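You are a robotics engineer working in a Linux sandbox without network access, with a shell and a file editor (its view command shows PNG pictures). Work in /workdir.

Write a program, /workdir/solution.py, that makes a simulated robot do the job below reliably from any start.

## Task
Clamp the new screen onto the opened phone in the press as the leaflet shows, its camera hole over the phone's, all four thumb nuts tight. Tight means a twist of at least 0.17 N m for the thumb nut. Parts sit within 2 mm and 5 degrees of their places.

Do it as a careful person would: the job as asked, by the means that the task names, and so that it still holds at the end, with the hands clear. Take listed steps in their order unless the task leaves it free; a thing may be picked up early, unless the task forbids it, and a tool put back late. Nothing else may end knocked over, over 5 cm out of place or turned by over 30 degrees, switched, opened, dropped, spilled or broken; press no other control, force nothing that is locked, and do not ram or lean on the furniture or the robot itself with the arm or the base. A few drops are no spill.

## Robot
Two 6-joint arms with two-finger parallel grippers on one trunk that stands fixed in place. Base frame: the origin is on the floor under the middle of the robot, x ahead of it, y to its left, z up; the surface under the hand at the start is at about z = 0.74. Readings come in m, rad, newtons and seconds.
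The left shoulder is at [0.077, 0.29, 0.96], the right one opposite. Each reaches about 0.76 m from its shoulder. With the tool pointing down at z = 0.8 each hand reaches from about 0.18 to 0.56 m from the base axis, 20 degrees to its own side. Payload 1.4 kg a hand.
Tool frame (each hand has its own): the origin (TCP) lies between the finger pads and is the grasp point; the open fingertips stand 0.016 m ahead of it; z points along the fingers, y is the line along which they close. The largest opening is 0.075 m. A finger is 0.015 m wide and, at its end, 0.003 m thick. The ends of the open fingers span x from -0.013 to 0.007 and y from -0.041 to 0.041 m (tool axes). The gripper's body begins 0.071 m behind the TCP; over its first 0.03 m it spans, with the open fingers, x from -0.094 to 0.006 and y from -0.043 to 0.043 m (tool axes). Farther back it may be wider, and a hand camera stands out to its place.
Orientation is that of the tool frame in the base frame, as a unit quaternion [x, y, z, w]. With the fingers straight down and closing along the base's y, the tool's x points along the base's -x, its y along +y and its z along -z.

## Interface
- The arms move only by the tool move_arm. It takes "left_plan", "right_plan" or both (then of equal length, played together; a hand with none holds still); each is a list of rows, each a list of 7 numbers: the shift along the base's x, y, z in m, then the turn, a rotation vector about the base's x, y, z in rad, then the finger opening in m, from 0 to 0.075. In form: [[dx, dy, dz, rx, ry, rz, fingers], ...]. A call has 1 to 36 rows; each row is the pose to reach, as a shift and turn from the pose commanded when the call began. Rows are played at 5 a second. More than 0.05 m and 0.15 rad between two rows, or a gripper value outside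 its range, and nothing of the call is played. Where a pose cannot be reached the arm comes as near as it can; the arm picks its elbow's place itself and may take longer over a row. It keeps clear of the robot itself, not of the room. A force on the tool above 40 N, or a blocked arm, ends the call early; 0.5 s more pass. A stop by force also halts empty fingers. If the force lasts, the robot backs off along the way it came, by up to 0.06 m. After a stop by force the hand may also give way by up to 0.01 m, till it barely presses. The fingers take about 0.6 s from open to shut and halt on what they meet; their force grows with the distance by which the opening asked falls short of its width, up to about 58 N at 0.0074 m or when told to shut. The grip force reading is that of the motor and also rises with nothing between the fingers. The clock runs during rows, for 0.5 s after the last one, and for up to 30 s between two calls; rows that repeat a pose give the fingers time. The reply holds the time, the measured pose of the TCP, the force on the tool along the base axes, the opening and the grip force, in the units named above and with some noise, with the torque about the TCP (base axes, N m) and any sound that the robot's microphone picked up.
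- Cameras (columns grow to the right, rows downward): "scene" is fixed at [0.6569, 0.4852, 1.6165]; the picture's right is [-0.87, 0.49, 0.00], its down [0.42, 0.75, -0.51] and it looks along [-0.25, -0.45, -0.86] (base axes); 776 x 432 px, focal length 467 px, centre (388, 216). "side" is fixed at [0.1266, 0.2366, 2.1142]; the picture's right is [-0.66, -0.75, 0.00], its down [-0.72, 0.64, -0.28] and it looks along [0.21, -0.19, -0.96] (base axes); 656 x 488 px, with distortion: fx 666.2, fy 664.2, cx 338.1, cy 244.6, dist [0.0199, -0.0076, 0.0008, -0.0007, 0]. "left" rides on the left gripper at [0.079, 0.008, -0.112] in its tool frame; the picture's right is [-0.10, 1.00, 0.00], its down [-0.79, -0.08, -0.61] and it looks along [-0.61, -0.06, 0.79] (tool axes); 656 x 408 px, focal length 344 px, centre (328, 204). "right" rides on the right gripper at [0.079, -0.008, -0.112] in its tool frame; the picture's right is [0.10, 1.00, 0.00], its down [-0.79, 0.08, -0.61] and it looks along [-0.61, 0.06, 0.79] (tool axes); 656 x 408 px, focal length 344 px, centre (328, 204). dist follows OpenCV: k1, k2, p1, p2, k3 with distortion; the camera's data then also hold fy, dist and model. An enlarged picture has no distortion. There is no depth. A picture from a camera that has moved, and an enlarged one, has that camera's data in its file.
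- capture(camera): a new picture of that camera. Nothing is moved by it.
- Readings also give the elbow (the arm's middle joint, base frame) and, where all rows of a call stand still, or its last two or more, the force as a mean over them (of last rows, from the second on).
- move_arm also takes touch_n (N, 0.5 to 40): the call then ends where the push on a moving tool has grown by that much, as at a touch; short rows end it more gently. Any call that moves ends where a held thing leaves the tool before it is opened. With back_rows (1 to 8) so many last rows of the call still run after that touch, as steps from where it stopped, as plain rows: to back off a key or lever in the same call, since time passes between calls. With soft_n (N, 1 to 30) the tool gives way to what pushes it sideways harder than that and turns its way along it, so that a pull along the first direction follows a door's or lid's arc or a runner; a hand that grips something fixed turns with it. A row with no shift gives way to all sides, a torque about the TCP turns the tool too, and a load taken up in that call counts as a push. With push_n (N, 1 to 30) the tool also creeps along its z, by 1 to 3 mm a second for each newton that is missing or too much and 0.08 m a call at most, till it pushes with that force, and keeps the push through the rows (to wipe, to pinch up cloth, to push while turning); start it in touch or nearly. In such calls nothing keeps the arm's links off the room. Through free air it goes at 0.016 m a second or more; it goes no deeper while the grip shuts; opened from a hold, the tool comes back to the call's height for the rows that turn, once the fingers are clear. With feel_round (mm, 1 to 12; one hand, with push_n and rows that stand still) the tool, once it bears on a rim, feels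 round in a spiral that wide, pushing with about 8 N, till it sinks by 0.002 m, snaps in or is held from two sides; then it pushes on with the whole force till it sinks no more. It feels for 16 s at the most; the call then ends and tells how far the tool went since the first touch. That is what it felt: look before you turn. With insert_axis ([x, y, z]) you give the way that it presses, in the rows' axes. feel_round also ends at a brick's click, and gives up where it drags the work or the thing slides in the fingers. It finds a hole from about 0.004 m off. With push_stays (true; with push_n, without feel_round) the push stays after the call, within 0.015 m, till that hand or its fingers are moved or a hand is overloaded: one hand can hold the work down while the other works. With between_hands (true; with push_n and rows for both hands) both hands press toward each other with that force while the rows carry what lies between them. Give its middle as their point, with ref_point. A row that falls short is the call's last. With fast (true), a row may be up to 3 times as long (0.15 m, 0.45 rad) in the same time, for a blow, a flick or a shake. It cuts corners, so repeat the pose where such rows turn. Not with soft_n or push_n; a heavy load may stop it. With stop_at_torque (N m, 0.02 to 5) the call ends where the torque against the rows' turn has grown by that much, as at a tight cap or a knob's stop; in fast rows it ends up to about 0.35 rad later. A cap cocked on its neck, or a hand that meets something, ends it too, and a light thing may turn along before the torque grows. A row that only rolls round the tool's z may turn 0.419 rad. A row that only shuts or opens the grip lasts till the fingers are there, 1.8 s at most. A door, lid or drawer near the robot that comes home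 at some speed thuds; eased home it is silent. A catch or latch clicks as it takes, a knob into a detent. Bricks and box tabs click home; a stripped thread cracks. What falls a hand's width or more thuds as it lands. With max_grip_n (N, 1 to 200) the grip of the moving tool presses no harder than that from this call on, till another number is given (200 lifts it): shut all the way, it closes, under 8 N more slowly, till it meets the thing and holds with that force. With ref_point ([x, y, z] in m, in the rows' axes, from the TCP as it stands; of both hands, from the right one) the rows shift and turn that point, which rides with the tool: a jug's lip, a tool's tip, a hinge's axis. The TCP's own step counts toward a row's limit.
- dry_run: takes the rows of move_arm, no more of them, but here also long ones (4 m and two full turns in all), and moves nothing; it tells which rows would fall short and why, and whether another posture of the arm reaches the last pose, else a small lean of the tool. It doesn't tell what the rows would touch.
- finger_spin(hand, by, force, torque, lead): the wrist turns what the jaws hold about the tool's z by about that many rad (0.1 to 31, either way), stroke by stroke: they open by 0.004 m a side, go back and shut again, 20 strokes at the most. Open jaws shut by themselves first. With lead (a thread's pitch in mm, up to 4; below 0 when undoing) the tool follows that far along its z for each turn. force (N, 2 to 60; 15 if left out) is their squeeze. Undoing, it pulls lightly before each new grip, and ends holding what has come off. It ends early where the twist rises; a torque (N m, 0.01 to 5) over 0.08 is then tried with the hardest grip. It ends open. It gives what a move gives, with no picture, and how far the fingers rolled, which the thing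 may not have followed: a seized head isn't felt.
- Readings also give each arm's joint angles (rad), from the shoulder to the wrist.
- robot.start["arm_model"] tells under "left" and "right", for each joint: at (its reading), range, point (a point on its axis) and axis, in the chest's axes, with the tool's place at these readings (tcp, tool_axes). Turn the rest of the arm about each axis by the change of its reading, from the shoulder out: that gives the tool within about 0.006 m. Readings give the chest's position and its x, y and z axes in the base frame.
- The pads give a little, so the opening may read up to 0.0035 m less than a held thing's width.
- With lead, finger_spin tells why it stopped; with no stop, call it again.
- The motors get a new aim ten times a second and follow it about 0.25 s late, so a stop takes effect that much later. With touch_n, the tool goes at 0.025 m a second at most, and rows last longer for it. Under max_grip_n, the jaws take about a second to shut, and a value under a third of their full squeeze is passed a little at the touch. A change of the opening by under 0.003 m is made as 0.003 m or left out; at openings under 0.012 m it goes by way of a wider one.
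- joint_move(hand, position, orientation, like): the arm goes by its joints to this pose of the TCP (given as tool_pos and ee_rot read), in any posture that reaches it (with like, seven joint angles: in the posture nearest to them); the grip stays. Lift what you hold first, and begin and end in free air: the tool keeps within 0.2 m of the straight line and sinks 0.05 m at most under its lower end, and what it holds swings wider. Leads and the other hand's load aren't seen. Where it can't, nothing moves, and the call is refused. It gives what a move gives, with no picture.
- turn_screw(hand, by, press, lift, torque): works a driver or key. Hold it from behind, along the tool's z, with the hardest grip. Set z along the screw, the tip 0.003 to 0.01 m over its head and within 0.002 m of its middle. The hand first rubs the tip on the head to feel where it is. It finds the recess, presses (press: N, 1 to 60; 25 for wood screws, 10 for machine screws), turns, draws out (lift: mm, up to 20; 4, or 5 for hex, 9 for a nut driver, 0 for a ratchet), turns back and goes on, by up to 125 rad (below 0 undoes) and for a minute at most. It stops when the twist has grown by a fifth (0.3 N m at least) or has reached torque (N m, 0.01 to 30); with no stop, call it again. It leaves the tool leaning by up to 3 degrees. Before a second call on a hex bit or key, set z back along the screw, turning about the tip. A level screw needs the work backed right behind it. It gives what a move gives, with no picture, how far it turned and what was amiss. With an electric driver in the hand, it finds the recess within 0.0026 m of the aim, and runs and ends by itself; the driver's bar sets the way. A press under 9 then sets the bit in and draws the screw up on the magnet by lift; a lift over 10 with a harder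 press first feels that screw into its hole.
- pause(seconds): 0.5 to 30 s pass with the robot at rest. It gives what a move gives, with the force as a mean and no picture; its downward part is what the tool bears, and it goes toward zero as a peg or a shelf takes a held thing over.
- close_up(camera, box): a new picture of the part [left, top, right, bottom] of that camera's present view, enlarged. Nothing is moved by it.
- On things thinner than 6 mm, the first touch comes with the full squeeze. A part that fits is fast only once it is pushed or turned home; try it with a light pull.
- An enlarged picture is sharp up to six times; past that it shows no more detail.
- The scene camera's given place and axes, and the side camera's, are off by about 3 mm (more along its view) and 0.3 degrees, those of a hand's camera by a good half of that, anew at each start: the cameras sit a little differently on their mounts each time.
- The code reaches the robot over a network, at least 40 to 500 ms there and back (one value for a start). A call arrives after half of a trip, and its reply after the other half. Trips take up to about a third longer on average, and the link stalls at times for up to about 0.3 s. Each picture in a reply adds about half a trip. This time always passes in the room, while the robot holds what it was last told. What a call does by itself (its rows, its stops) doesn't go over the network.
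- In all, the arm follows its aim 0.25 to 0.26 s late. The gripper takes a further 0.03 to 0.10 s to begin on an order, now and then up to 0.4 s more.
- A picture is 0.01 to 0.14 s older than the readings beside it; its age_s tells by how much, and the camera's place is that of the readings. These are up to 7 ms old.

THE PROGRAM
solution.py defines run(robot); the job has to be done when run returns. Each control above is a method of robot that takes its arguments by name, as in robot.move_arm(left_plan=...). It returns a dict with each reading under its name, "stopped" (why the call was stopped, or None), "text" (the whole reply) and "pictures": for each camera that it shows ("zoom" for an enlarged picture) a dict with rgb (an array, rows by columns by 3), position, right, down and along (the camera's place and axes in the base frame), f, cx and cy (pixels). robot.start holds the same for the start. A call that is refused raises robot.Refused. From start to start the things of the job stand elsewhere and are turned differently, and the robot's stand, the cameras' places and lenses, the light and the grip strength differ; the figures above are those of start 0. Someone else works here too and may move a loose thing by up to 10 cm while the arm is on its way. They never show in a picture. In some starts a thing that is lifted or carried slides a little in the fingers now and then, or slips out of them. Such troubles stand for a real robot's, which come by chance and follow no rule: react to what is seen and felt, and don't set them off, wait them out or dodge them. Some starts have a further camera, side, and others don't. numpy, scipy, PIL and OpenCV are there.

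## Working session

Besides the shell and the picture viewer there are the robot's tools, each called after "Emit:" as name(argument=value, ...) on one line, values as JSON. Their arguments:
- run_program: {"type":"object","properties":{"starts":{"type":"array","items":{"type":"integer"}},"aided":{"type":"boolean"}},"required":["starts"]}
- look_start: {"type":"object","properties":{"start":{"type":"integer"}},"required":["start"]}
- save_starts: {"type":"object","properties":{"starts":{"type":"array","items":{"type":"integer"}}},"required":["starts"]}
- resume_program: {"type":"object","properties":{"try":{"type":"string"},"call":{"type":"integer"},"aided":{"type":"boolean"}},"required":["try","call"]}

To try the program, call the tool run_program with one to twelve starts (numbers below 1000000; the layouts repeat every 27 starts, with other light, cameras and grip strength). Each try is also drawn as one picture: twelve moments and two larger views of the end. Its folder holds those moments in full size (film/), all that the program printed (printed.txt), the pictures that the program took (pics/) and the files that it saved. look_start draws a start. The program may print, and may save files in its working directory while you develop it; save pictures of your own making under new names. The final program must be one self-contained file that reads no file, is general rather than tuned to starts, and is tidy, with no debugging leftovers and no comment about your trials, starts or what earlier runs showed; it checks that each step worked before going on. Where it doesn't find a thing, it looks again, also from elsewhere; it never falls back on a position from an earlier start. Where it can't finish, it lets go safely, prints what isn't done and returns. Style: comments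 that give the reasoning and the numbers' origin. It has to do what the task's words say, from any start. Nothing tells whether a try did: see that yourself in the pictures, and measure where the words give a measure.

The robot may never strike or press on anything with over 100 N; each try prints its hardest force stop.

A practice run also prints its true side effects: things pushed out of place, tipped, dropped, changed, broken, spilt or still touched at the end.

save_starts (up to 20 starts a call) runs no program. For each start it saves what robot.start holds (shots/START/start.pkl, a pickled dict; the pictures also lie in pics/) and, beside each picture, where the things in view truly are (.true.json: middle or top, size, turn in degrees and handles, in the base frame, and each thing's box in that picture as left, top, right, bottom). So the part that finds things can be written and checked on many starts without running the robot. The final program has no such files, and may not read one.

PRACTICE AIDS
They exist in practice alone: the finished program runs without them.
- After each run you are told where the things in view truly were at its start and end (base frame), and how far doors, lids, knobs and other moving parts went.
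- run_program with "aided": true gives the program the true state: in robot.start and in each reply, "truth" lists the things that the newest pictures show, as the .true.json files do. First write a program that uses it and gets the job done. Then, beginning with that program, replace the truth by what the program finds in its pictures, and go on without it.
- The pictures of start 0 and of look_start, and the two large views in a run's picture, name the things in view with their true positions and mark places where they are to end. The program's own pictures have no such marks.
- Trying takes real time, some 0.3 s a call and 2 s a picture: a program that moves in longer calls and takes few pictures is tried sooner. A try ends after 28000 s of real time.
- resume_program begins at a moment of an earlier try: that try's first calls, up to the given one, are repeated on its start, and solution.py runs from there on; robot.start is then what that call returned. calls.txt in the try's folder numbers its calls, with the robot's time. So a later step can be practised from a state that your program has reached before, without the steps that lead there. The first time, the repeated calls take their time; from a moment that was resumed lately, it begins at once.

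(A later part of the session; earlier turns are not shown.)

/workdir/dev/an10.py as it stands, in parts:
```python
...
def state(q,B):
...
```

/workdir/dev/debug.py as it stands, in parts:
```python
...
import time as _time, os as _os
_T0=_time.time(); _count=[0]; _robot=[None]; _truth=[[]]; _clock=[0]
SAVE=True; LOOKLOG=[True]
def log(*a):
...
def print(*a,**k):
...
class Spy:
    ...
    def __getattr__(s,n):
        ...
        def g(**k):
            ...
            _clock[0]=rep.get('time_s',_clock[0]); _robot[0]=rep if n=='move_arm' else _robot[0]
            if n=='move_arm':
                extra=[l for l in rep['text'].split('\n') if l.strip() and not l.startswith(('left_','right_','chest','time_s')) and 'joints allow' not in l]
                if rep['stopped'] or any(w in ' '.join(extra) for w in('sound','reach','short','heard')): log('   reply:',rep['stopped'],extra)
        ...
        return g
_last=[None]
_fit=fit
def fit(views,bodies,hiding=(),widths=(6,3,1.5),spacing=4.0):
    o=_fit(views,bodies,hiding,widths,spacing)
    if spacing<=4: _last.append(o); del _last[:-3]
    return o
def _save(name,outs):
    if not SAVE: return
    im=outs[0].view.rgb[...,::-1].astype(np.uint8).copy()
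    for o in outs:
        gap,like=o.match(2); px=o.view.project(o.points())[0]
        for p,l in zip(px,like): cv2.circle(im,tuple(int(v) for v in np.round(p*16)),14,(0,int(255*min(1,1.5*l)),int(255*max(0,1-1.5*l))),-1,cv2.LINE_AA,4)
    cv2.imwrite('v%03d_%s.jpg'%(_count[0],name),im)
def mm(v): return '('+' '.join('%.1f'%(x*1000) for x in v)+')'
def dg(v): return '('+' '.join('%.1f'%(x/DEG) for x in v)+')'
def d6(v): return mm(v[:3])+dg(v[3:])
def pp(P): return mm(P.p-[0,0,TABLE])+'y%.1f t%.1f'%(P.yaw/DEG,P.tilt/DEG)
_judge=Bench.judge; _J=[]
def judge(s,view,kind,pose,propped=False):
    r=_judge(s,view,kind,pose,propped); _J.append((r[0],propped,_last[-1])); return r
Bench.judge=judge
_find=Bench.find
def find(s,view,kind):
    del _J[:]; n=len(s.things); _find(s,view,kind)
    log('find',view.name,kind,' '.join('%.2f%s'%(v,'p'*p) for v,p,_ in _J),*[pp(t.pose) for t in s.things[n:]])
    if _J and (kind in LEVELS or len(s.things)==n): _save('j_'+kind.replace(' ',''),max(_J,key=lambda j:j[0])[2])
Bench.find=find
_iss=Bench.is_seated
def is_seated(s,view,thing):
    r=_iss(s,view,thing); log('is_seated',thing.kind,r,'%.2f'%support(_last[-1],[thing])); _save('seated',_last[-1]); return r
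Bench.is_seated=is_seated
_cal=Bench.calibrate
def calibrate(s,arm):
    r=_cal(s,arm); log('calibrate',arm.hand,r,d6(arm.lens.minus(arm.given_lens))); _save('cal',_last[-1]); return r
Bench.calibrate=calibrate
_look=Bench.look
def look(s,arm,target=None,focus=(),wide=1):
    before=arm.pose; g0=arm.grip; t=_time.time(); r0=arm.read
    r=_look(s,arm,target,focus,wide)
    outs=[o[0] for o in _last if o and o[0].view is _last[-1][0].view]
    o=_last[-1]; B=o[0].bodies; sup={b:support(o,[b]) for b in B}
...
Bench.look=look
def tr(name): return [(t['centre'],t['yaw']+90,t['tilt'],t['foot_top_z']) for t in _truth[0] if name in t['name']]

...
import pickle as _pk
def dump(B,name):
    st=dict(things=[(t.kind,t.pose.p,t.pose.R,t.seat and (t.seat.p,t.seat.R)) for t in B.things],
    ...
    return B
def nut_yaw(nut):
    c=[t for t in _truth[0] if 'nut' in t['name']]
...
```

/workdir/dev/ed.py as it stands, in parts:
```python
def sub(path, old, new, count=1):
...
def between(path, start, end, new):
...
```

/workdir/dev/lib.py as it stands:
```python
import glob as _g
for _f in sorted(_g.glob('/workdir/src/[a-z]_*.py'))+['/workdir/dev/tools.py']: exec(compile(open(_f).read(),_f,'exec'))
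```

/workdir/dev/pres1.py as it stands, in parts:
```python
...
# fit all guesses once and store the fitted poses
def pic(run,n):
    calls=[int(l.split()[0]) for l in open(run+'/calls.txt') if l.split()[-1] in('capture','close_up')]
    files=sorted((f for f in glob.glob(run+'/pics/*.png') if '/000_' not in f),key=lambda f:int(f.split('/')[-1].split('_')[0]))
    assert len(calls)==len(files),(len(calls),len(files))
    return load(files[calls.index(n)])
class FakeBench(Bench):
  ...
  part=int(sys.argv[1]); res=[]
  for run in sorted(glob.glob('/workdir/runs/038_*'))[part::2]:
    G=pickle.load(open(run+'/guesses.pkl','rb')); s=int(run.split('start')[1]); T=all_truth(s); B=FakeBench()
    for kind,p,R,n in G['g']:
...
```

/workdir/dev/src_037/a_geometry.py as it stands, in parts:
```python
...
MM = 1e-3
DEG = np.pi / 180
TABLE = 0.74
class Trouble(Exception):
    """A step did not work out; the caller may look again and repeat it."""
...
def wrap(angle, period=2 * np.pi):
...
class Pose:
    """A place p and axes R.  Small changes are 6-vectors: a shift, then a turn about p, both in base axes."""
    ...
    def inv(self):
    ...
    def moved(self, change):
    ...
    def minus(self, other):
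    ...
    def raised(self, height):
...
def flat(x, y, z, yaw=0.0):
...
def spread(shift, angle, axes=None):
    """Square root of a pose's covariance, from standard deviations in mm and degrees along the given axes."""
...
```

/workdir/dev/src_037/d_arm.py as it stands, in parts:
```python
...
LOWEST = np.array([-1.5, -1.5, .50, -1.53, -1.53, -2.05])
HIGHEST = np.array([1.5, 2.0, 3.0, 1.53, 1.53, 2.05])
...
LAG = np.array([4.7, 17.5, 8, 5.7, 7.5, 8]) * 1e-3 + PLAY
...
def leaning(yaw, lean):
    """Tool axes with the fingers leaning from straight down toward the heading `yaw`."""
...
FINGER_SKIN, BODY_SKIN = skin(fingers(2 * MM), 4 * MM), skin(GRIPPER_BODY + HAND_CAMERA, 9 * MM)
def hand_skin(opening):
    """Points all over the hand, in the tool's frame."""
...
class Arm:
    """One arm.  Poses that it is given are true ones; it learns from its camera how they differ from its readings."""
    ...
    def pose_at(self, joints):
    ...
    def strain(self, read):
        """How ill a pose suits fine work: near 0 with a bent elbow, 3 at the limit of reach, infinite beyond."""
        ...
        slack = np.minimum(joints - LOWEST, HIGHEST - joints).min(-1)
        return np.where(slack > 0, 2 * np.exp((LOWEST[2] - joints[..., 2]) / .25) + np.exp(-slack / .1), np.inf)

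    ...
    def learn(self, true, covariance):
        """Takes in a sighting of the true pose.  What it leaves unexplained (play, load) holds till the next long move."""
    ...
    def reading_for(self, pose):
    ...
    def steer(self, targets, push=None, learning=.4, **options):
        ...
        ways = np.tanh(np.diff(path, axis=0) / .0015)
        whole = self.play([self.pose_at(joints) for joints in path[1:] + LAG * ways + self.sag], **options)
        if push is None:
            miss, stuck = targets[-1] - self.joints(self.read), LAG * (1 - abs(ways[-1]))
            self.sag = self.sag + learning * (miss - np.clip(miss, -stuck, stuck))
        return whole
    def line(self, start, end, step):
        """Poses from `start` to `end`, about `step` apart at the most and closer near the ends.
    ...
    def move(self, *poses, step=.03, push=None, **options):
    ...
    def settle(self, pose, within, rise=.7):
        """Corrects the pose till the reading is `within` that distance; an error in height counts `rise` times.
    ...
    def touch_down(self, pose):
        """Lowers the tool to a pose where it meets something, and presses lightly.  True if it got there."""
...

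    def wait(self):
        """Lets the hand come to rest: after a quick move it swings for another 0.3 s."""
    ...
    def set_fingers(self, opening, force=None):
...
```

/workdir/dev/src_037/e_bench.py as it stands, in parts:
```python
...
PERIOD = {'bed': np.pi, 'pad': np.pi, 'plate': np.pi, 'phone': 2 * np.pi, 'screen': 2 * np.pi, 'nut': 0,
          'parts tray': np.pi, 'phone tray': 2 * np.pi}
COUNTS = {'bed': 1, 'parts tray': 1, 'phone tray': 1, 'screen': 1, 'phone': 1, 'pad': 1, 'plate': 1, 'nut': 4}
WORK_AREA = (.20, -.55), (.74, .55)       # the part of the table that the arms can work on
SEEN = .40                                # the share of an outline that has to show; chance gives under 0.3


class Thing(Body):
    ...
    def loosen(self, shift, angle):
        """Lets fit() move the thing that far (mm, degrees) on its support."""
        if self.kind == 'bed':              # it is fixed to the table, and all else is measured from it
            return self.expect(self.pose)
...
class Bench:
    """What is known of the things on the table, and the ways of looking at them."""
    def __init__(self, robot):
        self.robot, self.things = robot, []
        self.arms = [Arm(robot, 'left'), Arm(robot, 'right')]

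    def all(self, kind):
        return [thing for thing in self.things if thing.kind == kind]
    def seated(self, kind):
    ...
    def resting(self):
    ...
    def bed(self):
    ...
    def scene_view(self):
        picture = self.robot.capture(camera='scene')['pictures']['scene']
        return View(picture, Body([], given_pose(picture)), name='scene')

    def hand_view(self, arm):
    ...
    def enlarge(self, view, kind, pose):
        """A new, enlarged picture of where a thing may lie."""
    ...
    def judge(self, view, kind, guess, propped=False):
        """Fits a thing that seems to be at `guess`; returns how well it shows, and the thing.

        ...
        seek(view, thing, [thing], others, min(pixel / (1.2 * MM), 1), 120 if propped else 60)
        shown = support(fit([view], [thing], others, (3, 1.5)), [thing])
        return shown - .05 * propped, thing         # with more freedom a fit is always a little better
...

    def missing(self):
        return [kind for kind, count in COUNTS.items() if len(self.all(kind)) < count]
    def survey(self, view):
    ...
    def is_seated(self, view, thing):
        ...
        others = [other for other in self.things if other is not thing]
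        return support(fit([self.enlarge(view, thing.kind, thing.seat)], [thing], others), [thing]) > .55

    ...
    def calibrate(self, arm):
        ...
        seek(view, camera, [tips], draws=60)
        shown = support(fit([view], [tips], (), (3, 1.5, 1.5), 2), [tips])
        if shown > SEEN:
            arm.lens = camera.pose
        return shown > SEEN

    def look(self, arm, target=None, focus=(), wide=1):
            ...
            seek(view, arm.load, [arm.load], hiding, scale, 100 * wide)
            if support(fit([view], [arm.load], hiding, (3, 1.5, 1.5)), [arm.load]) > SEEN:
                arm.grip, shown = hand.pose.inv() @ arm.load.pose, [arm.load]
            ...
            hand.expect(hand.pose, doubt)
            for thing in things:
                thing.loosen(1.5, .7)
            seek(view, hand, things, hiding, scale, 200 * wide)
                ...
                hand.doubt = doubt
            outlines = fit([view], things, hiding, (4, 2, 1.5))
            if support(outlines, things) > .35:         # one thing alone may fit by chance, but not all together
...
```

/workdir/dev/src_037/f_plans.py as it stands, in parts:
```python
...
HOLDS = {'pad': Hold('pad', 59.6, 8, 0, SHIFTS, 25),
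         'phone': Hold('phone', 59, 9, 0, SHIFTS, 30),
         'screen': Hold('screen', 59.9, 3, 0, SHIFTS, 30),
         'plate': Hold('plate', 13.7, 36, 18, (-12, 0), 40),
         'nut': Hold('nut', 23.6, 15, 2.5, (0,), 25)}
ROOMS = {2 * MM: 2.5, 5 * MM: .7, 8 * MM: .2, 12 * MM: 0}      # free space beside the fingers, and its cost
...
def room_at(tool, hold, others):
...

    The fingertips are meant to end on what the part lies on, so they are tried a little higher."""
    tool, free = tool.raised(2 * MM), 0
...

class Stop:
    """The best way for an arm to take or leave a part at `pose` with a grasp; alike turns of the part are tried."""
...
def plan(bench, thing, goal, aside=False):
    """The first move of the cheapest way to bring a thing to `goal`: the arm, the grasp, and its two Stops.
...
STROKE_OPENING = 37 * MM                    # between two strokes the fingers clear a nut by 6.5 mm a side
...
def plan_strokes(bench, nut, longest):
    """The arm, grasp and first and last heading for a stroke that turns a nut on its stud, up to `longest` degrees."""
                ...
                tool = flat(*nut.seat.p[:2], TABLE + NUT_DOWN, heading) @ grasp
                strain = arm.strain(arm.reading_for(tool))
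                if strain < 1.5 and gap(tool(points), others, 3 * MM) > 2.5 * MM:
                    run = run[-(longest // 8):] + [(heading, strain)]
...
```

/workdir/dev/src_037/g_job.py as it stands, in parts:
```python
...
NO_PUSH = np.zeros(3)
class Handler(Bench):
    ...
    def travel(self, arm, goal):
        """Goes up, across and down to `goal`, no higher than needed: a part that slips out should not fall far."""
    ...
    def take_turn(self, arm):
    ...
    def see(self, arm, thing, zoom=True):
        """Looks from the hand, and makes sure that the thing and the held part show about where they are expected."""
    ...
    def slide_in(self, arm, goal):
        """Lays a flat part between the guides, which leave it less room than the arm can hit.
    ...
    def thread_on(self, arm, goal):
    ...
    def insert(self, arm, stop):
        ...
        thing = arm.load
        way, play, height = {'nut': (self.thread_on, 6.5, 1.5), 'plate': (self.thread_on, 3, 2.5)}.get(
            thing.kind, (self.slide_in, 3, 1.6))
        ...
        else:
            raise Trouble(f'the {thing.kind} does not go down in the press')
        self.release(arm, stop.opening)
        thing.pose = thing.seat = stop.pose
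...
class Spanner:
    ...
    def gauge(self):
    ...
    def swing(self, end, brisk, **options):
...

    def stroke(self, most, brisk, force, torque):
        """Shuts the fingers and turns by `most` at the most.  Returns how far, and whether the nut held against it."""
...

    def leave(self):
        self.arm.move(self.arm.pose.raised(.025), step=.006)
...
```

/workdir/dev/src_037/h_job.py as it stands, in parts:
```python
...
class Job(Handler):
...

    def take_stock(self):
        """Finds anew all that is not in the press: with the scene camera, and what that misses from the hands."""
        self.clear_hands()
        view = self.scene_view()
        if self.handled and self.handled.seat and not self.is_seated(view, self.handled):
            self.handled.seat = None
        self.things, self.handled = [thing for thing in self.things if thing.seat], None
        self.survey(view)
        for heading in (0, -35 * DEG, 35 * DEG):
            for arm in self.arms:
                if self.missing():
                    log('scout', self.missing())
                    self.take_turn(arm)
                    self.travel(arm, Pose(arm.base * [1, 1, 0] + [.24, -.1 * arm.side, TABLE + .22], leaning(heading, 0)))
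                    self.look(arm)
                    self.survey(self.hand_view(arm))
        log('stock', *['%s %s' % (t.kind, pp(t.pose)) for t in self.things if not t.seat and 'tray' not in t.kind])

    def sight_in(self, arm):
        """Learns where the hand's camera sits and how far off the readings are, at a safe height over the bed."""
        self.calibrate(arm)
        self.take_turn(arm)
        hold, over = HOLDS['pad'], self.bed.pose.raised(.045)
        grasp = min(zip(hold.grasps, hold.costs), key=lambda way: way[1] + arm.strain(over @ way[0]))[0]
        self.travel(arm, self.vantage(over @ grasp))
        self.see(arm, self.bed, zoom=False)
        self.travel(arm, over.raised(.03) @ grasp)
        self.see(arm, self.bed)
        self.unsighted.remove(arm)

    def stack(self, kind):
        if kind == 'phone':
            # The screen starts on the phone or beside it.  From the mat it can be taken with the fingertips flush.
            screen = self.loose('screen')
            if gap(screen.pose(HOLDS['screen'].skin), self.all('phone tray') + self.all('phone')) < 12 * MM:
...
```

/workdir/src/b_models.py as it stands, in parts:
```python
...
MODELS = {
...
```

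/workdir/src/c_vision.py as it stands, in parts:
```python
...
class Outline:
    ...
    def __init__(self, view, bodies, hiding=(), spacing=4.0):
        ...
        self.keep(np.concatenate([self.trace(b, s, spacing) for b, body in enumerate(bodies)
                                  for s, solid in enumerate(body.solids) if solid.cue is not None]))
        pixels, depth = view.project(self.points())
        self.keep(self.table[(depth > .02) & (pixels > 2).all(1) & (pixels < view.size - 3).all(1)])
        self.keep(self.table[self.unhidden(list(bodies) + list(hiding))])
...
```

```bash
cd /workdir && python3 - <<'EOF'
exec(open('/workdir/dev/ed.py').read())
sub('c_vision.py', """                                  for s, solid in enumerate(body.solids) if solid.cue is not None]))
""", """                                  for s, solid in enumerate(body.solids) if solid.cue is not None]))
        self.whole = self.weight.sum()
""")
sub('e_bench.py', """SEEN = .40                                # the share of an outline that has to show; chance gives under 0.3
""", """# The share of its outline that has to show for a thing to count as found anywhere, and as seen where it is
# expected.  A thing in full view gives 0.85 to 0.98; the best match in clutter gives up to 0.8.
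FOUND, SEEN = .80, .60
""")
sub('e_bench.py', "# it is fixed to the table, and all else is measured from it", "# all else is measured from it")
sub('e_bench.py', """        self.arms = [Arm(robot, 'left'), Arm(robot, 'right')]
""", """        self.arms = [Arm(robot, 'left'), Arm(robot, 'right')]
        self.scene_camera = Body([], given_pose(robot.start['pictures']['scene']))
""")
sub('e_bench.py', """        picture = self.robot.capture(camera='scene')['pictures']['scene']
        return View(picture, Body([], given_pose(picture)), name='scene')
""", """        return View(self.robot.capture(camera='scene')['pictures']['scene'], self.scene_camera, name='scene')
""")
sub('e_bench.py', '"""Fits a thing that seems to be at `guess`; returns how well it shows, and the thing.', '"""Fits a thing that seems to be at `guess`; returns the fit\'s merit (0 to 2), and the thing.')
between('e_bench.py', "        shown = support(fit([view], [thing], others, (3, 1.5)), [thing])", "    def missing(self):", '''        outline = fit(view, [thing], others, (3, 1.5))
        thing.presence = presence(outline, [thing], outline.whole / 3)
        # With more freedom a fit is always a little better.
        return thing.presence + support(outline, [thing]) - .08 * propped, thing

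    def find(self, view, kind):
        """Searches a view for the missing things of a kind, and checks each guess in an enlarged picture."""
        def wanted(point):
            sight = (point - view.pose.p) / np.linalg.norm(point - view.pose.p)
            return kind in self.missing() and all(np.linalg.norm(np.cross(sight, thing.pose.p - point)) > .02
                                                  for thing in self.all(kind))

        z = TABLE + {'screen': 11, 'bed': 0, 'parts tray': 0, 'phone tray': 0}.get(kind, 4) * MM
        turns = (0, np.pi) if PERIOD[kind] > np.pi else (0, np.pi / 2) if kind == 'parts tray' else (0,)
        lies = (True,) if kind == 'screen' else (False, True) if kind in LEVELS else (False,)
        doubtful = []
        for guess in sweep(view, MODELS[kind], *WORK_AREA, z, PERIOD[kind], COUNTS[kind] + 3):
            if wanted(guess.p):
                near = self.enlarge(view, kind, guess)
                merit, thing = max((self.judge(near, kind, guess @ flat(0, 0, 0, yaw), propped)
                                    for yaw in turns for propped in lies), key=lambda result: result[0])
                if merit > 1.5 and thing.presence > FOUND + .05:
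                    self.admit(near, thing)
                elif thing.presence > FOUND:
                    doubtful.append((merit, near, thing))
        for _, near, thing in sorted(doubtful, key=lambda entry: -entry[0]):
            if wanted(thing.pose.p):
                self.admit(near, thing)

    def admit(self, view, thing):
        if thing.kind == 'bed':
            # A camera's place is least certain along its view; the bed's size in the picture corrects that.
            view.mount.expect(view.mount.pose, spread(np.array([.01, .01, 6]), .001, view.pose.R))
            fit(view, [thing], self.resting(), (3, 1.5))
            view.mount.doubt = None
            # Both of the bed's ends look alike; the leaflet has the camera holes at the far one.
            thing = Thing('bed', flat(*thing.pose.p[:2], TABLE, wrap(thing.pose.yaw, np.pi)))
        self.things.append(thing)

    def follow_bed(self, view):
        """The bed stands loose too: if it has been pushed, what is in it has gone along."""
        old = self.bed
        self.things.remove(old)
        self.find(view, 'bed')
        self.things += [old] * ('bed' in self.missing())
        for thing in self.things:
            if thing.seat and thing is not self.bed:
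                thing.pose = thing.seat = self.bed.pose @ old.pose.inv() @ thing.seat

''')
sub('e_bench.py', "return support(fit([self.enlarge(view, thing.kind, thing.seat)], [thing], others), [thing]) > .55",
 "return presence(fit(self.enlarge(view, thing.kind, thing.seat), [thing], others), [thing]) > FOUND")
sub('e_bench.py', """        shown = support(fit([view], [tips], (), (3, 1.5, 1.5), 2), [tips])
        if shown > SEEN:
            arm.lens = camera.pose
        return shown > SEEN
""", """        if support(fit(view, [tips], (), (3, 1.5, 1.5), 2), [tips]) > .4:
            arm.lens = camera.pose
""")
sub('e_bench.py', "if support(fit([view], [arm.load], hiding, (3, 1.5, 1.5)), [arm.load]) > SEEN:", "if presence(fit(view, [arm.load], hiding, (3, 1.5, 1.5)), [arm.load]) > SEEN:")
between('e_bench.py', "            outlines = fit([view], things", "        for thing in things:\n            if thing not in shown", """            outline = fit(view, things, hiding, (4, 2, 1.5))
            if support(outline, things) > .35:          # one thing alone may fit by chance, but not all together
                arm.learn(hand.pose, hand.covariance)
                shown += [thing for thing in things if presence(outline, [thing]) > SEEN]
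""")

# arm
sub('d_arm.py', "+ np.exp(-slack / .1), np.inf)", "+ 2.5 * np.exp(-slack / .08), np.inf)")
sub('d_arm.py', """        whole = self.play([self.pose_at(joints) for joints in path[1:] + LAG * ways + self.sag], **options)
""", """        aims = np.clip(path[1:] + LAG * ways + self.sag, LOWEST - [0, 0, .2, 0, 0, 0], HIGHEST)
        whole = self.play([self.pose_at(joints) for joints in aims], **options)
""")
sub('d_arm.py', "self.sag = self.sag + learning * (miss - np.clip(miss, -stuck, stuck))", "self.sag = np.clip(self.sag + learning * (miss - np.clip(miss, -stuck, stuck)), -.06, .06)")
sub('d_arm.py', '''    def wait(self):''', '''    def jiggle(self, pose):
        """Presses lightly down while pushing and twisting to all sides, for a part that hangs on an edge."""
        for k in range(6):
            aside = np.array([np.cos(2.5 * k), np.sin(2.5 * k)])
            self.move(pose.moved(np.r_[MM * aside, 0, 0, 0, (-1) ** k * DEG]), push=np.r_[1.2 * aside, -1.5])

    def wait(self):''')

# plans
between('f_plans.py', "    The fingertips are meant to end on", "class Stop:", '''    The fingertips are meant to end on what the part lies on, so they are tried a little higher; and 3 mm farther
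    ahead and back, since the camera judges that direction worst."""
    tool, free = tool.raised(2 * MM), 0
    if tool(BODY_SKIN)[:, 2].min() > TABLE + RIM + 5 * MM:
        ahead = np.cross(tool.R[:, 1], [0, 0, 3 * MM])
        for room in ROOMS:
            points = tool(hand_skin(hold.width + 2 * room))
            if gap(np.vstack([points + ahead, points - ahead]), [other for other in others if 'tray' not in other.kind], MM) <= 0:
                break
            free = room
    return free


''')
sub('f_plans.py', "                strain = arm.strain(arm.reading_for(tool))\n", "                strain = max(arm.strain(arm.reading_for(tool.raised(lift))) for lift in (0, .03))\n")

# handling
between('g_job.py', "        way, play, height = {'nut'", "        else:\n            raise Trouble(f'the {thing.kind} does not go down", '''        # How far off and how high (mm) the camera may make it seem; stuck on a stud's step the plate is 5 mm high.
        play, height = {'nut': (6.5, 1.5), 'plate': (3.5, 3.5)}.get(thing.kind, (3, 1.6))
        for _ in range(3):
            if thing.kind in ('nut', 'plate'):
                tool = self.thread_on(arm, stop.pose) @ arm.grip.inv()
            else:
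                tool = self.slide_in(arm, stop.pose) @ arm.grip.inv()
            if not arm.touch_down(tool) or thing.kind == 'plate':
                arm.jiggle(tool)
                arm.touch_down(tool)
            self.see(arm, self.bed)
            miss = thing.pose.p - stop.pose.p
            corners = thing.pose(np.array(CORNERS) @ np.diag(thing.high)[:2])[:, 2] - stop.pose.p[2]
            log('  end', d6(thing.pose.minus(stop.pose)), mm(corners), arm.force, tr(thing.kind)[:1] if thing.kind != 'nut' else '')
            if np.linalg.norm(miss[:2]) < play * MM and (miss[2] if thing.kind in ('nut', 'plate') else corners.max()) < height * MM:
                break
''')
between('g_job.py', "    def stroke(self, most", "    def leave(self):", '''    def grip(self, force):
        """Shuts the fingers on the nut.  Counting on the readings alone, they would drift off it in time."""
        arm = self.arm
        for attempt in range(4):
            if attempt or self.strokes % 6 == 0:
                self.gauge()
                arm.settle(self.tool(self.first), 2 * MM, rise=1)
            before = arm.pose
            arm.set_fingers(0, force)
            if -4.5 * MM < arm.width - HOLDS['nut'].width < 1.5 * MM:
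                return
            log('  MISSED', mm([arm.width]), d6(before.minus(self.tool(self.first))), d6(arm.pose.minus(before)))
            arm.set_fingers(STROKE_OPENING)
        raise Trouble('the fingers do not close on a nut')

    def stroke(self, most, brisk, force, torque):
        """Grips the nut and turns by `most` at the most.  Returns how far, and whether the nut held against it."""
        arm, nut = self.arm, self.nut
        if self.strokes:
            self.swing(self.first, True)
        self.grip(force)
        before = arm.pose.minus(self.tool(self.first))
        whole = self.swing(max(self.last, self.first - most), brisk, push=NO_PUSH, stop_at_torque=torque)
        angle, self.strokes = self.first - self.heading, self.strokes + 1
        if not brisk or not whole or self.strokes % 6 == 1: log('  stroke %.0f' % (angle / DEG), whole, d6(before), 'end', d6(arm.pose.minus(self.tool(self.heading))), mm([arm.width]), _robot[0][arm.hand + '_grip_force'], arm.force, arm.torque * 100, nut_yaw(nut))
        if arm.width < HOLDS['nut'].width - 4.5 * MM:
            raise Trouble('the fingers slipped off a nut')
        nut.seat = nut.seat.raised(max(-PITCH * angle / (2 * np.pi), TABLE + NUT_DOWN - nut.seat.p[2]))
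        arm.opening = STROKE_OPENING
        return angle, not whole or arm.torque[2] > .75 * torque       # weak fingers slip before the stop is reached

''')

# job
between('h_job.py', "    def take_stock(self):", "    def sight_in(", '''    def take_stock(self):
        """Finds anew all that is not in the press: with the scene camera, and what that misses from the hands."""
        self.clear_hands()
        view, handled, self.handled = self.scene_view(), self.handled, None
        if self.all('bed'):
            self.follow_bed(view)
        former = [thing for thing in self.things if not thing.seat or thing is handled and not self.is_seated(view, thing)]
        self.things = [thing for thing in self.things if thing not in former]
        self.survey(view)
        self.recall([thing for thing in former if thing is not handled])
        for heading in (0, -35 * DEG, 35 * DEG):
            for arm in self.arms:
                if self.missing():
                    log('scout', self.missing())
                    self.take_turn(arm)
                    self.travel(arm, Pose(arm.base * [1, 1, 0] + [.24, -.1 * arm.side, TABLE + .22], leaning(heading, 0)))
                    self.look(arm)
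                    self.survey(self.hand_view(arm))
                    self.survey(self.scene_view())
        self.recall(former)
        for k in range(len(STUDS) if self.seated('plate') else 0):
            for nut in self.all('nut'):             # lying beside the stud, a nut would be 15 mm off
                if not nut.seat and np.linalg.norm((nut.pose.p - self.stud(k).p)[:2]) < 10 * MM:
                    nut.pose = nut.seat = self.stud(k)
        log('stock', *['%s %s' % (t.kind, pp(t.pose)) for t in self.things if not t.seat and 'tray' not in t.kind])

    def recall(self, former):
        """What is hidden now is taken to be where it was last seen; the hand looks before it touches it."""
        for thing in former:
            if thing.kind in self.missing() and all(np.linalg.norm(thing.pose.p - other.pose.p) > .02
                                                    for other in self.all(thing.kind)):
                self.things.append(thing)

''')
EOF
python3 - <<'EOF'
s=open('/workdir/dev/debug.py').read()
a=s.index("_last=[None]"); b=s.index("def tr(name)")
s=s[:a]+'''_last=[None]
_fit=fit
def fit(view,bodies,hiding=(),widths=(6,3,1.5),spacing=4.0):
    o=_fit(view,bodies,hiding,widths,spacing)
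    if spacing<=4: _last.append(o); del _last[:-3]
    return o
def _save(name,outs):
    if not SAVE: return
    im=outs[0].view.rgb[...,::-1].astype(np.uint8).copy()
    for o in outs:
        gap,like=o.match(2); px=o.view.project(o.points())[0]
        for p,l in zip(px,like): cv2.circle(im,tuple(int(v) for v in np.round(p*16)),14,(0,int(255*min(1,1.5*l)),int(255*max(0,1-1.5*l))),-1,cv2.LINE_AA,4)
    cv2.imwrite('v%03d_%s.jpg'%(_count[0],name),im)
def mm(v): return '('+' '.join('%.1f'%(x*1000) for x in v)+')'
def dg(v): return '('+' '.join('%.1f'%(x/DEG) for x in v)+')'
def d6(v): return mm(v[:3])+dg(v[3:])
def pp(P): return mm(P.p-[0,0,TABLE])+'y%.1f t%.1f'%(P.yaw/DEG,P.tilt/DEG)
_judge=Bench.judge; _J=[]
def judge(s,view,kind,pose,propped=False):
    r=_judge(s,view,kind,pose,propped); _J.append((r[0],propped,_last[-1],r[1].presence)); return r
Bench.judge=judge
_find=Bench.find
def find(s,view,kind):
    del _J[:]; n=len(s.things); _find(s,view,kind)
    log('find',view.name,kind,' '.join('%.2f/%.2f%s'%(q,v,'p'*p) for v,p,_,q in _J),*[pp(t.pose) for t in s.things[n:]])
    if _J and (kind in LEVELS or len(s.things)==n): _save('j_'+kind.replace(' ',''),[max(_J,key=lambda j:j[0])[2]])
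Bench.find=find
_iss=Bench.is_seated
def is_seated(s,view,thing):
    r=_iss(s,view,thing); log('is_seated',thing.kind,r,'%.2f'%presence(_last[-1],[thing])); _save('seated',[_last[-1]]); return r
Bench.is_seated=is_seated
_cal=Bench.calibrate
def calibrate(s,arm):
    _cal(s,arm); log('calibrate',arm.hand,d6(arm.lens.minus(arm.given_lens))); _save('cal',[_last[-1]])
Bench.calibrate=calibrate
_look=Bench.look
def look(s,arm,target=None,focus=(),wide=1):
    before=arm.pose; g0=arm.grip; t=_time.time(); r0=arm.read
    st=state(s); st['look']=(s.arms.index(arm),target and s.things.index(target),[s.things.index(f) for f in focus],wide)
    r=_look(s,arm,target,focus,wide)
    st['pause']=_pause[0]; st['truth']=_truth[0]; st['call']=_count[0]
    with open('looks.pkl','ab') as f: _pk.dump(st,f)
    outs=[o for o in _last if o and o.view is _last[-1].view]
    o=_last[-1]; B=o.bodies; sup={b:presence(o,[b]) for b in B}
    ld=[(presence(x,[arm.load]),support(x,[arm.load])) for x in outs if arm.load in x.bodies]
    log('look',arm.hand[0],'W'*(wide>1),'all %.2f/%.2f'%(presence(o,B),support(o,B)),'surp',d6(arm.pose.minus(before)-arm.read.minus(r0)),'err',d6(arm.pose.minus(arm.read)),' '.join('%s%s:%.2f'%('*'*(th is target),getattr(th,'kind','?')[:5],v) for th,v in sup.items() if v>0 or th is target),('LOAD %.2f/%.2f '%ld[-1]+d6(arm.grip.minus(g0)) if arm.load and g0 and ld else ''),'%.1fs'%(_time.time()-t))
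    _save('look',outs); return r
Bench.look=look
'''+s[b:]
a=s.index("def dump(B,name):"); b=s.index("def nut_yaw")
s=s[:a]+'''def state(B):
    pr=lambda v:(v.p,v.R) if isinstance(v,Pose) else v
    if not _os.path.exists('state_start.pkl'): _pk.dump({k:v for k,v in B.robot.start.items() if k!='truth'},open('state_start.pkl','wb'))
    return dict(things=[(t.kind,t.pose.p,t.pose.R,t.seat and (t.seat.p,t.seat.R)) for t in B.things],
      arms=[{k:pr(v) for k,v in a.__dict__.items() if k not in('robot','load')} for a in B.arms],call=_count[0],
      loads=[a.load and (B.things.index(a.load),a.load.solids[0].high[1]*2) for a in B.arms],scene=pr(B.scene_camera.pose),
      unsighted=[B.arms.index(a) for a in B.unsighted],unproved=list(B.unproved))
def dump(B,name): _pk.dump(state(B),open('state_%d.pkl'%_count[0],'wb')); log('DUMP',name)
def rebuild(R,st):
    B=Job(R)
    for k,p,Rm,seat in st['things']:
        t=Thing(k,Pose(p,Rm)); t.seat=seat and Pose(*seat); B.things.append(t)
    for a,d,l in zip(B.arms,st['arms'],st.get('loads',[None,None])):
        a.__dict__.update({k:(Pose(*v) if isinstance(v,tuple) else v) for k,v in d.items()})
        if l:
            a.load=B.things[l[0]]
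            if a.load.kind=='pad': a.load.solids=pad(l[1]/MM)
    if 'scene' in st: B.scene_camera.pose=Pose(*st['scene'])
    B.unsighted=[B.arms[i] for i in st['unsighted']]; B.unproved=st['unproved']
    return B
def restore(robot,run,call):
    import glob; run=glob.glob('/workdir/runs/%s'%run)[0]
    st=_pk.load(open(run+'/state_%d.pkl'%call,'rb')); R=Spy(robot); R.start=_pk.load(open(run+'/state_start.pkl','rb')); _count[0]=st['call']
    return rebuild(R,st)
'''+s[b:]
s=s.replace("_clock=[0]\n","_clock=[0]; _pause=[None]\n").replace("            if n=='move_arm':\n","            if n=='pause': _pause[0]={k:v for k,v in rep.items() if k not in('truth','text','pictures')}\n            if n=='move_arm':\n")
open('/workdir/dev/debug.py','w').write(s)
s=open('/workdir/dev/tools.py').read()
open('/workdir/dev/tools.py','w').write(s+'''def pic(run,n):
    calls=[int(l.split()[0]) for l in open(run+'/calls.txt') if l.split()[-1] in('capture','close_up')]
    files=sorted((f for f in glob.glob(run+'/pics/*.png') if '/000_' not in f),key=lambda f:int(f.split('/')[-1].split('_')[0]))
    return load(files[len(files)-len(calls)+calls.index(n)])
''')
EOF
grep -n "fit(\[" src/*.py; dev/build.sh dev/full.py; cat dev/p1.py
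```

```text
exec(open('/workdir/dev/lib.py').read())
import sys
class FakeRobot:
    def __init__(s,n): s.start=pickle.load(open(f'/workdir/shots/{n}/start.pkl','rb'))
def world(n):
    B=Bench(FakeRobot(n)); T=all_truth(n)
    for k in MODELS:
        for p in true_poses(T,k):
            if k=='screen': p.p[2]=(p.p[2]+p.top)/2-.0015+(.003 if p.true_tilt>2 else 0)
            B.things.append(Thing(k,p))
    B.bed=B.all('bed')[0]; return B
def describe(r):
    arm,g,a,b,final=r; t=a.pose@g
    lean=np.arccos(-g.R[2,2]); al=(g.p[0]+10*MM*g.R[0,2])*np.sign(-g.R[0,0])
    return '%s lean %2.0f along %3.0f hd %4.0f c %.1f o%2.0f -> (%.2f %.2f %4.0f) c %.1f o%2.0f'%(arm.hand[0],lean/DEG,al/MM,np.arctan2(-t.R[0,1],t.R[1,1])/DEG,a.cost,a.opening/MM,*b.pose.p[:2],b.pose.yaw/DEG,b.cost,b.opening/MM)
if __name__=='__main__':
  for n in map(int,sys.argv[1:]):
    B=world(n); print('==',n,B.bed.pose.p[:2]); stack=[B.bed]; t0=time.time()
    def bring(th,goal,aside=False):
        out=[]
        for k in range(4):
            try: r=plan(B,th,goal,[t for t in B.things if t is not th],aside)
            except Trouble as e: out.append(str(e)); break
            out.append(describe(r)); th.pose=r[3].pose
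            if r[4] or aside: break
        print('  ',th.kind.ljust(6),' | '.join(out))
    S=B.all('screen')[0]
    for kind,z in [('pad',14),('phone',22),('screen',31),('plate',34)]:
        if kind=='phone' and gap(B.all('phone')[0].pose.raised(.004)(HOLDS['phone'].skin),[S])<.012: bring(S,B.bed.pose.raised(.031),True)
        bring(B.all(kind)[0],B.bed.pose.raised(z*MM))
    for nut,at in zip(B.all('nut'),STUDS): bring(nut,B.bed.pose@Pose([at[0]*MM,at[1]*MM,.052]))
    print('   %.1fs'%(time.time()-t0))
```

```bash
cd /workdir && cat > dev/p3.py <<'EOF'
exec(open('/workdir/dev/lib.py').read())
import sys
class FakeRobot:
    def __init__(s,n): s.start=pickle.load(open(f'/workdir/shots/{n}/start.pkl','rb'))
def world(n):
    B=Job(FakeRobot(n)); T=all_truth(n)
    for k in MODELS:
        for p in true_poses(T,k):
            if k=='screen': p.p[2]=(p.p[2]+p.top)/2-.0015+(.003 if p.true_tilt>2 else 0)
            B.things.append(Thing(k,p))
    return B
def short(r):
    arm,g,a,b,final=r
    lean=np.arccos(-g.R[2,2]); al=(g.p[0]+10*MM*g.R[0,2])*np.sign(-g.R[0,0])
    return '%s%.0f/%.0f c%.1f,%.1f'%(arm.hand[0],lean/DEG,al/MM,a.cost,b.cost)
if __name__=='__main__':
  for n in map(int,sys.argv[1:]):
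    B=world(n); line=[]
    def bring(th,goal,aside=False):
        out=[]
        for k in range(4):
            try: r=plan(B,th,goal,aside)
            except Trouble as e: out.append('FAIL'); th.pose=th.seat=goal; break
            out.append(short(r)); th.pose=r[3].pose
            if r[4]: th.seat=th.pose
            if r[4] or aside: break
        line.append(th.kind[:3]+' '+'>'.join(out))
    S=B.all('screen')[0]
    for kind in LEVELS:
        if kind=='phone': bring(S,B.bed.pose.raised(.031),True)
        bring(B.all(kind)[0],B.bed.pose.raised(LEVELS[kind]))
    for k,nut in enumerate(B.all('nut')): bring(nut,B.stud(k))
    for k in range(4):
        arm,g,a,b=plan_strokes(B,B.nut_on(k),160); line.append('%s%.0f:%.0f..%.0f'%(arm.hand[0],np.arccos(-g.R[2,2])/DEG,a/DEG,b/DEG))
    print(n,'(%.2f %.2f)'%tuple(B.bed.pose.p[:2]),' | '.join(line),flush=True)
EOF
export OMP_NUM_THREADS=1; (python3 dev/p3.py 0 1 2 3 4 5 6 7 8 9 > dev/o1.txt & python3 dev/p3.py 10 11 12 13 14 15 16 17 18 19 > dev/o2.txt; wait); cat dev/o1.txt dev/o2.txt | sed 's/ | nut / /g'
```

```text
0 (0.51 0.09) pad r36/0 c0.2,0.7 | scr l0/-0 c0.1,0.0 | pho l20/0 c0.0,0.1 | scr l20/0 c0.0,0.1 | pla l36/-12 c0.4,0.0 l24/0 c0.0,0.1 l24/0 c0.1,0.0 l28/0 c0.2,0.2 l32/0 c0.5,0.0 | l28:64..-96 | l12:48..-112 | l32:32..-88 | l8:72..-88
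1 (0.51 -0.06) pad r20/0 c0.0,0.1 | scr l8/0 c0.0,0.0 | pho l32/-12 c0.0,0.3 | scr r20/0 c0.0,0.1 | pla r20/0 c0.0,0.2 r28/0 c0.0,0.4 r16/0 c0.0,0.0 r24/0 c0.0,0.1 r20/0 c0.0,0.1 | r40:88..-24 | r12:104..-56 | r32:96..-56 | r12:112..-48
2 (0.51 -0.06) pad r20/0 c0.0,0.1 | scr l12/-0 c0.1,0.0 | pho l32/-12 c0.0,0.3 | scr r20/0 c0.0,0.1 | pla r20/0 c0.0,0.2 r28/0 c0.0,0.4 r16/0 c0.0,0.0 r24/0 c0.0,0.1 r20/0 c0.0,0.1 | r40:88..-24 | r12:104..-56 | r32:96..-56 | r12:112..-48
3 (0.51 -0.06) pad r20/0 c0.0,0.1 | scr l12/-0 c0.0,0.0 | pho l32/-12 c0.0,0.3 | scr r20/0 c0.0,0.1 | pla r20/0 c0.0,0.2 r28/0 c0.0,0.4 r16/0 c0.0,0.0 r24/0 c0.0,0.1 r20/0 c0.0,0.1 | r40:88..-24 | r12:104..-56 | r32:96..-56 | r12:112..-48
4 (0.51 0.04) pad r28/0 c0.2,0.4 | scr l8/0 c0.0,0.0 | pho l20/0 c0.0,0.2 | scr l20/0 c0.0,0.2 | pla r28/-12 c0.0,0.4 l24/0 c0.1,0.2 r20/0 c0.0,0.1 r28/0 c0.0,0.4 r28/0 c0.0,0.3 | l32:48..-96 | r12:112..-48 | r40:88..-24 | l12:56..-104
5 (0.56 0.04) pad r36/0 c0.2,0.7 | scr l24/-12 c0.2,0.0 | pho l28/-12 c0.0,0.2 | scr l28/-12 c0.0,0.2 | pla r36/-12 c0.0,0.6 l32/0 c0.1,0.3 r24/0 c0.0,0.2 r36/0 c0.0,0.6 r36/0 c0.0,0.3 | l40:32..-72 | r32:96..-32 | r44:72..-16 | l16:56..-104
6 (0.56 -0.01) pad r32/0 c0.0,0.3 | scr l12/-0 c0.1,0.0 | pho l32/-12 c0.0,0.3 | scr r28/-12 c0.0,0.4 | pla r32/-12 c0.0,0.3 l36/0 c0.2,0.3 r20/0 c0.0,0.2 r32/0 c0.0,0.5 r28/0 c0.0,0.4 | l44:24..-72 | r24:104..-48 | r40:72..-24 | l32:48..-104
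7 (0.51 -0.01) pad r24/0 c0.0,0.2 | scr l12/0 c0.0,0.0 | pho l24/-12 c0.0,0.2 | scr r24/0 c0.0,0.2 | pla r24/-12 c0.0,0.2 l28/0 c0.2,0.2 r16/0 c0.0,0.1 r24/0 c0.0,0.3 r24/0 c0.0,0.2 | l32:32..-88 | r12:112..-48 | r32:88..-40 | l12:48..-112
8 (0.56 0.09) pad r24/0 c0.2,0.0>l24/0 c0.0,0.2 | scr l24/0 c0.2,0.0 | pho l24/-12 c0.0,0.1 | scr l24/0 c0.0,0.2 | pla r24/-12 c0.2,0.0>l24/-12 c0.0,0.2 l28/0 c0.1,0.3 r28/0 c0.0,0.4 l40/0 c0.4,0.1 r40/0 c0.0,0.7 | l36:40..-72 | l32:48..-104 | l44:24..-72 | l12:64..-96
9 (0.56 -0.01) pad r32/0 c0.0,0.3 | scr l20/0 c0.1,0.0 | pho l32/-12 c0.0,0.3 | scr r28/-12 c0.0,0.4 | pla r32/-12 c0.0,0.3 l36/0 c0.1,0.3 r20/0 c0.0,0.2 r32/0 c0.0,0.5 r28/0 c0.0,0.4 | l44:24..-72 | r24:104..-48 | r40:72..-24 | l32:48..-104
10 (0.51 -0.11) pad r20/0 c0.0,0.1 | scr l12/-0 c0.0,0.0 | pho r32/-12 c0.3,0.0 | scr r16/0 c0.0,0.1 | pla r20/0 c0.0,0.1 r24/0 c0.0,0.3 r12/0 c0.0,0.0 r20/0 c0.0,0.1 r16/0 c0.0,0.1 | r32:88..-40 | r8:112..-48 | r20:96..-64 | r12:112..-48
11 (0.56 -0.06) pad r24/-12 c0.0,0.2 | scr l24/0 c0.2,0.0 | pho l36/-36 c0.0,0.6 | scr r24/-12 c0.0,0.3 | pla r28/-12 c0.0,0.2 r36/0 c0.0,0.6 r20/0 c0.0,0.1 r28/0 c0.0,0.4 r24/0 c0.0,0.2 | r44:72..-16 | r12:104..-56 | r36:72..-32 | r32:96..-32
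12 (0.56 0.04) pad r36/0 c0.0,0.7 | scr l0/-0 c1.1,0.0 | pho l28/-12 c0.0,0.2 | scr l28/-12 c0.1,0.2 | pla r36/-12 c0.0,0.6 l32/0 c0.1,0.3 r24/0 c0.0,0.2 r36/0 c0.0,0.6 r36/0 c0.0,0.3 | l40:32..-72 | r32:96..-32 | r44:72..-16 | l16:56..-104
13 (0.61 0.04) pad r24/-12 c0.2,0.0>l36/0 c0.0,0.5 | scr l16/-0 c0.1,0.1 | pho l32/-12 c0.0,0.7 | scr l36/-12 c0.0,0.3 | pla r44/-12 c0.0,1.3 l40/0 c0.1,0.5 r32/0 c0.0,0.3 r44/0 c0.0,1.3 r12/0 c0.0,0.0>l28/0 c0.0,0.2 | l44:16..-56 | r40:80..-24 | r48:48..0 | l36:40..-88
14 (0.56 -0.01) pad r32/0 c0.0,0.3 | scr l12/0 c0.0,0.0 | pho l32/-12 c0.0,0.3 | scr r28/-12 c0.0,0.4 | pla r32/-12 c0.0,0.3 l36/0 c0.3,0.3 r20/0 c0.0,0.2 r32/0 c0.0,0.5 r28/0 c0.0,0.4 | l44:24..-72 | r24:104..-48 | r40:72..-24 | l32:48..-104
15 (0.51 0.04) pad r28/0 c0.0,0.4 | scr l8/0 c0.1,0.0 | pho l20/0 c0.0,0.2 | scr l20/0 c0.0,0.2 | pla r28/-12 c0.0,0.4 l24/0 c0.1,0.2 r20/0 c0.0,0.1 r28/0 c0.0,0.4 r28/0 c0.0,0.3 | l32:48..-96 | r12:112..-48 | r40:88..-24 | l12:56..-104
16 (0.51 -0.01) pad r24/0 c0.0,0.2 | scr l16/0 c0.1,0.0 | pho l24/-12 c0.0,0.2 | scr r24/0 c0.0,0.2 | pla r24/-12 c0.0,0.2 l28/0 c0.3,0.2 r16/0 c0.0,0.1 r24/0 c0.0,0.3 r24/0 c0.0,0.2 | l32:32..-88 | r12:112..-48 | r32:88..-40 | l12:48..-112
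17 (0.56 -0.01) pad r32/0 c0.0,0.3 | scr l16/0 c0.0,0.0 | pho l32/-12 c0.0,0.3 | scr r28/-12 c0.0,0.4 | pla r32/-12 c0.0,0.3 l36/0 c0.2,0.3 r20/0 c0.0,0.2 r32/0 c0.0,0.5 r28/0 c0.0,0.4 | l44:24..-72 | r24:104..-48 | r40:72..-24 | l32:48..-104
18 (0.56 -0.11) pad r24/-12 c0.1,0.1 | scr l16/-0 c0.1,0.0 | pho r40/0 c0.4,0.0 | scr r24/0 c0.0,0.2 | pla r24/-12 c0.0,0.1 r32/0 c0.0,0.5 r16/0 c0.0,0.1 r28/0 c0.0,0.2 r20/0 c0.0,0.2 | r40:72..-24 | r12:96..-64 | r36:72..-48 | r24:104..-48
19 (0.51 0.04) pad r28/0 c0.0,0.4 | scr l8/0 c0.0,0.0 | pho l20/0 c0.0,0.2 | scr l20/0 c0.0,0.2 | pla r28/-12 c0.0,0.4 l24/0 c0.2,0.2 r20/0 c0.0,0.1 r28/0 c0.0,0.4 r28/0 c0.0,0.3 | l32:48..-96 | r12:112..-48 | r40:88..-24 | l12:56..-104
```

```bash
cd /workdir && cat > dev/pres3.py <<'EOF'
exec(open('/workdir/dev/lib.py').read())
import sys
class FakeRobot:
    def __init__(s,n): s.start=pickle.load(open(f'/workdir/shots/{n}/start.pkl','rb'))
for run in sorted(glob.glob('/workdir/runs/038_*'))[int(sys.argv[1])::2]:
    G=pickle.load(open(run+'/guesses.pkl','rb')); s=int(run.split('start')[1]); T=all_truth(s); B=Job(FakeRobot(s)); c0=B.scene_camera.pose
    view=View(pic(run,G['scene']),B.scene_camera,name='scene'); out=[]; J=[]
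    def enlarge(view,kind,pose):
        g=min((g for g in G['g'] if g[0]==kind),key=lambda g:np.linalg.norm(g[1]-pose.p))
        return View(pic(run,g[3]),view.mount,name='scene') if np.linalg.norm(g[1]-pose.p)<.03 else View(pic(run,G['scene']),view.mount,name='scene')
    B.enlarge=enlarge; j0=B.judge
    def judge(*a): r=j0(*a); J.append(r); return r
    B.judge=judge
    for kind in COUNTS:
        del J[:]; B.find(view,kind); tp=true_poses(T,kind); got=B.all(kind)
        ok=all(any(np.linalg.norm(t.pose.p[:2]-q.p[:2])<.02 and (PERIOD[kind]==0 or abs(wrap(t.pose.yaw-q.yaw,PERIOD[kind]))<4*DEG) for q in tp) for t in got) and len(got)==COUNTS[kind]
        J.sort(key=lambda j:-j[0]); k=COUNTS[kind]
        out.append('%s%s %.2f/%.2f'%('' if ok else '!!',kind[:3],J[k-1][1].presence,J[k-1][0])+(' (%.2f/%.2f)'%(J[k][1].presence,J[k][0]) if len(J)>k else ''))
    print(s,'cam %.1f'%(((B.scene_camera.pose.p-c0.p)@c0.R[:,2])*1000),' '.join(out),flush=True)
EOF
export OMP_NUM_THREADS=1; (python3 dev/pres3.py 0 & python3 dev/pres3.py 1; wait)
```

```text
10 cam 4.8 bed 0.98/1.64 par 0.97/1.59 (0.52/0.89) pho 0.97/1.50 (0.97/1.50) scr 0.99/1.87 (0.83/1.43) pho 0.99/1.87 (0.87/1.53) pad 0.98/1.67 (0.98/1.59) pla 0.96/1.73 (0.96/1.66) nut 0.88/1.58
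0 cam -0.9 bed 0.88/1.47 (0.33/0.51) par 0.97/1.48 (0.97/1.48) pho 0.97/1.45 (0.97/1.44) scr 0.99/1.83 (0.78/1.37) pho 0.83/1.53 (0.74/1.28) pad 0.98/1.60 (0.98/1.55) pla 0.94/1.58 (0.92/1.40) nut 0.95/1.62
12 cam 8.1 bed 0.99/1.53 par 0.97/1.62 (0.49/0.89) !!pho 0.98/1.53 (0.98/1.52) scr 0.99/1.85 (0.73/1.27) pho 0.92/1.71 (0.92/1.63) pad 0.98/1.70 (0.98/1.63) pla 0.99/1.82 (0.99/1.74) nut 0.89/1.54
11 cam -6.9 bed 0.99/1.63 par 0.97/1.68 (0.49/0.88) pho 0.98/1.57 (0.98/1.52) scr 0.99/1.88 (0.83/1.54) pho 0.99/1.90 (0.99/1.81) pad 0.98/1.69 (0.98/1.62) pla 0.98/1.80 (0.98/1.72) nut 0.88/1.55
14 cam 9.2 bed 0.95/1.47 (0.33/0.58) par 0.97/1.53 (0.52/0.84) !!pho 0.97/1.45 (0.97/1.45) scr 0.99/1.82 (0.85/1.42) pho 0.98/1.80 (0.98/1.75) pad 0.98/1.62 (0.98/1.55) pla 0.99/1.89 (0.99/1.81) nut 0.94/1.69
13 cam -1.7 bed 0.99/1.70 !!par 0.97/1.69 (0.49/0.89) !!pho 0.97/1.66 (0.96/1.60) scr 0.99/1.87 (0.85/1.51) pho 0.99/1.87 (0.99/1.81) pad 0.98/1.67 (0.98/1.58) pla 0.98/1.78 (0.98/1.69) nut 0.91/1.61
3 cam -0.3 bed 0.95/1.67 par 0.96/1.59 (0.50/0.89) pho 0.98/1.65 (0.98/1.61) scr 0.99/1.88 (0.84/1.47) pho 0.99/1.88 (0.83/1.55) pad 0.98/1.73 (0.98/1.64) pla 0.99/1.83 (0.99/1.75) nut 0.88/1.50
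15 cam -4.8 bed 0.99/1.65 par 0.97/1.65 (0.60/1.00) pho 0.97/1.56 (0.97/1.51) scr 0.92/1.70 (0.76/1.32) pho 0.97/1.85 (0.97/1.77) pad 0.98/1.68 (0.98/1.60) pla 0.99/1.82 (0.99/1.74) nut 0.89/1.56
6 cam -3.8 bed 0.99/1.71 !!par 0.97/1.68 (0.72/1.04) pho 0.98/1.60 (0.98/1.58) scr 0.99/1.82 (0.85/1.44) pho 0.98/1.85 (0.76/1.39) pad 0.98/1.70 (0.98/1.62) pla 0.99/1.82 (0.99/1.74) nut 0.90/1.57
4 cam 4.3 bed 0.99/1.67 par 0.97/1.68 (0.49/0.88) !!pho 0.97/1.60 (0.97/1.57) scr 0.99/1.85 (0.85/1.50) pho 0.96/1.71 (0.85/1.58) pad 0.98/1.67 (0.98/1.58) pla 0.98/1.78 (0.98/1.70) nut 0.96/1.60
9 cam -9.5 bed 0.95/1.46 (0.39/0.67) par 0.97/1.53 (0.49/0.85) pho 0.97/1.53 (0.97/1.52) scr 0.99/1.84 (0.83/1.43) pho 0.99/1.88 (0.99/1.80) pad 0.98/1.65 (0.98/1.55) pla 0.99/1.90 (0.99/1.82) nut 0.94/1.68
8 cam -0.3 bed 0.99/1.74 par 0.97/1.74 (0.50/0.90) pho 0.97/1.66 (0.97/1.62) scr 0.99/1.85 (0.83/1.45) pho 0.98/1.88 (0.70/1.27) pad 0.98/1.67 (0.98/1.60) pla 0.99/1.83 (0.99/1.75) nut 0.94/1.66
```

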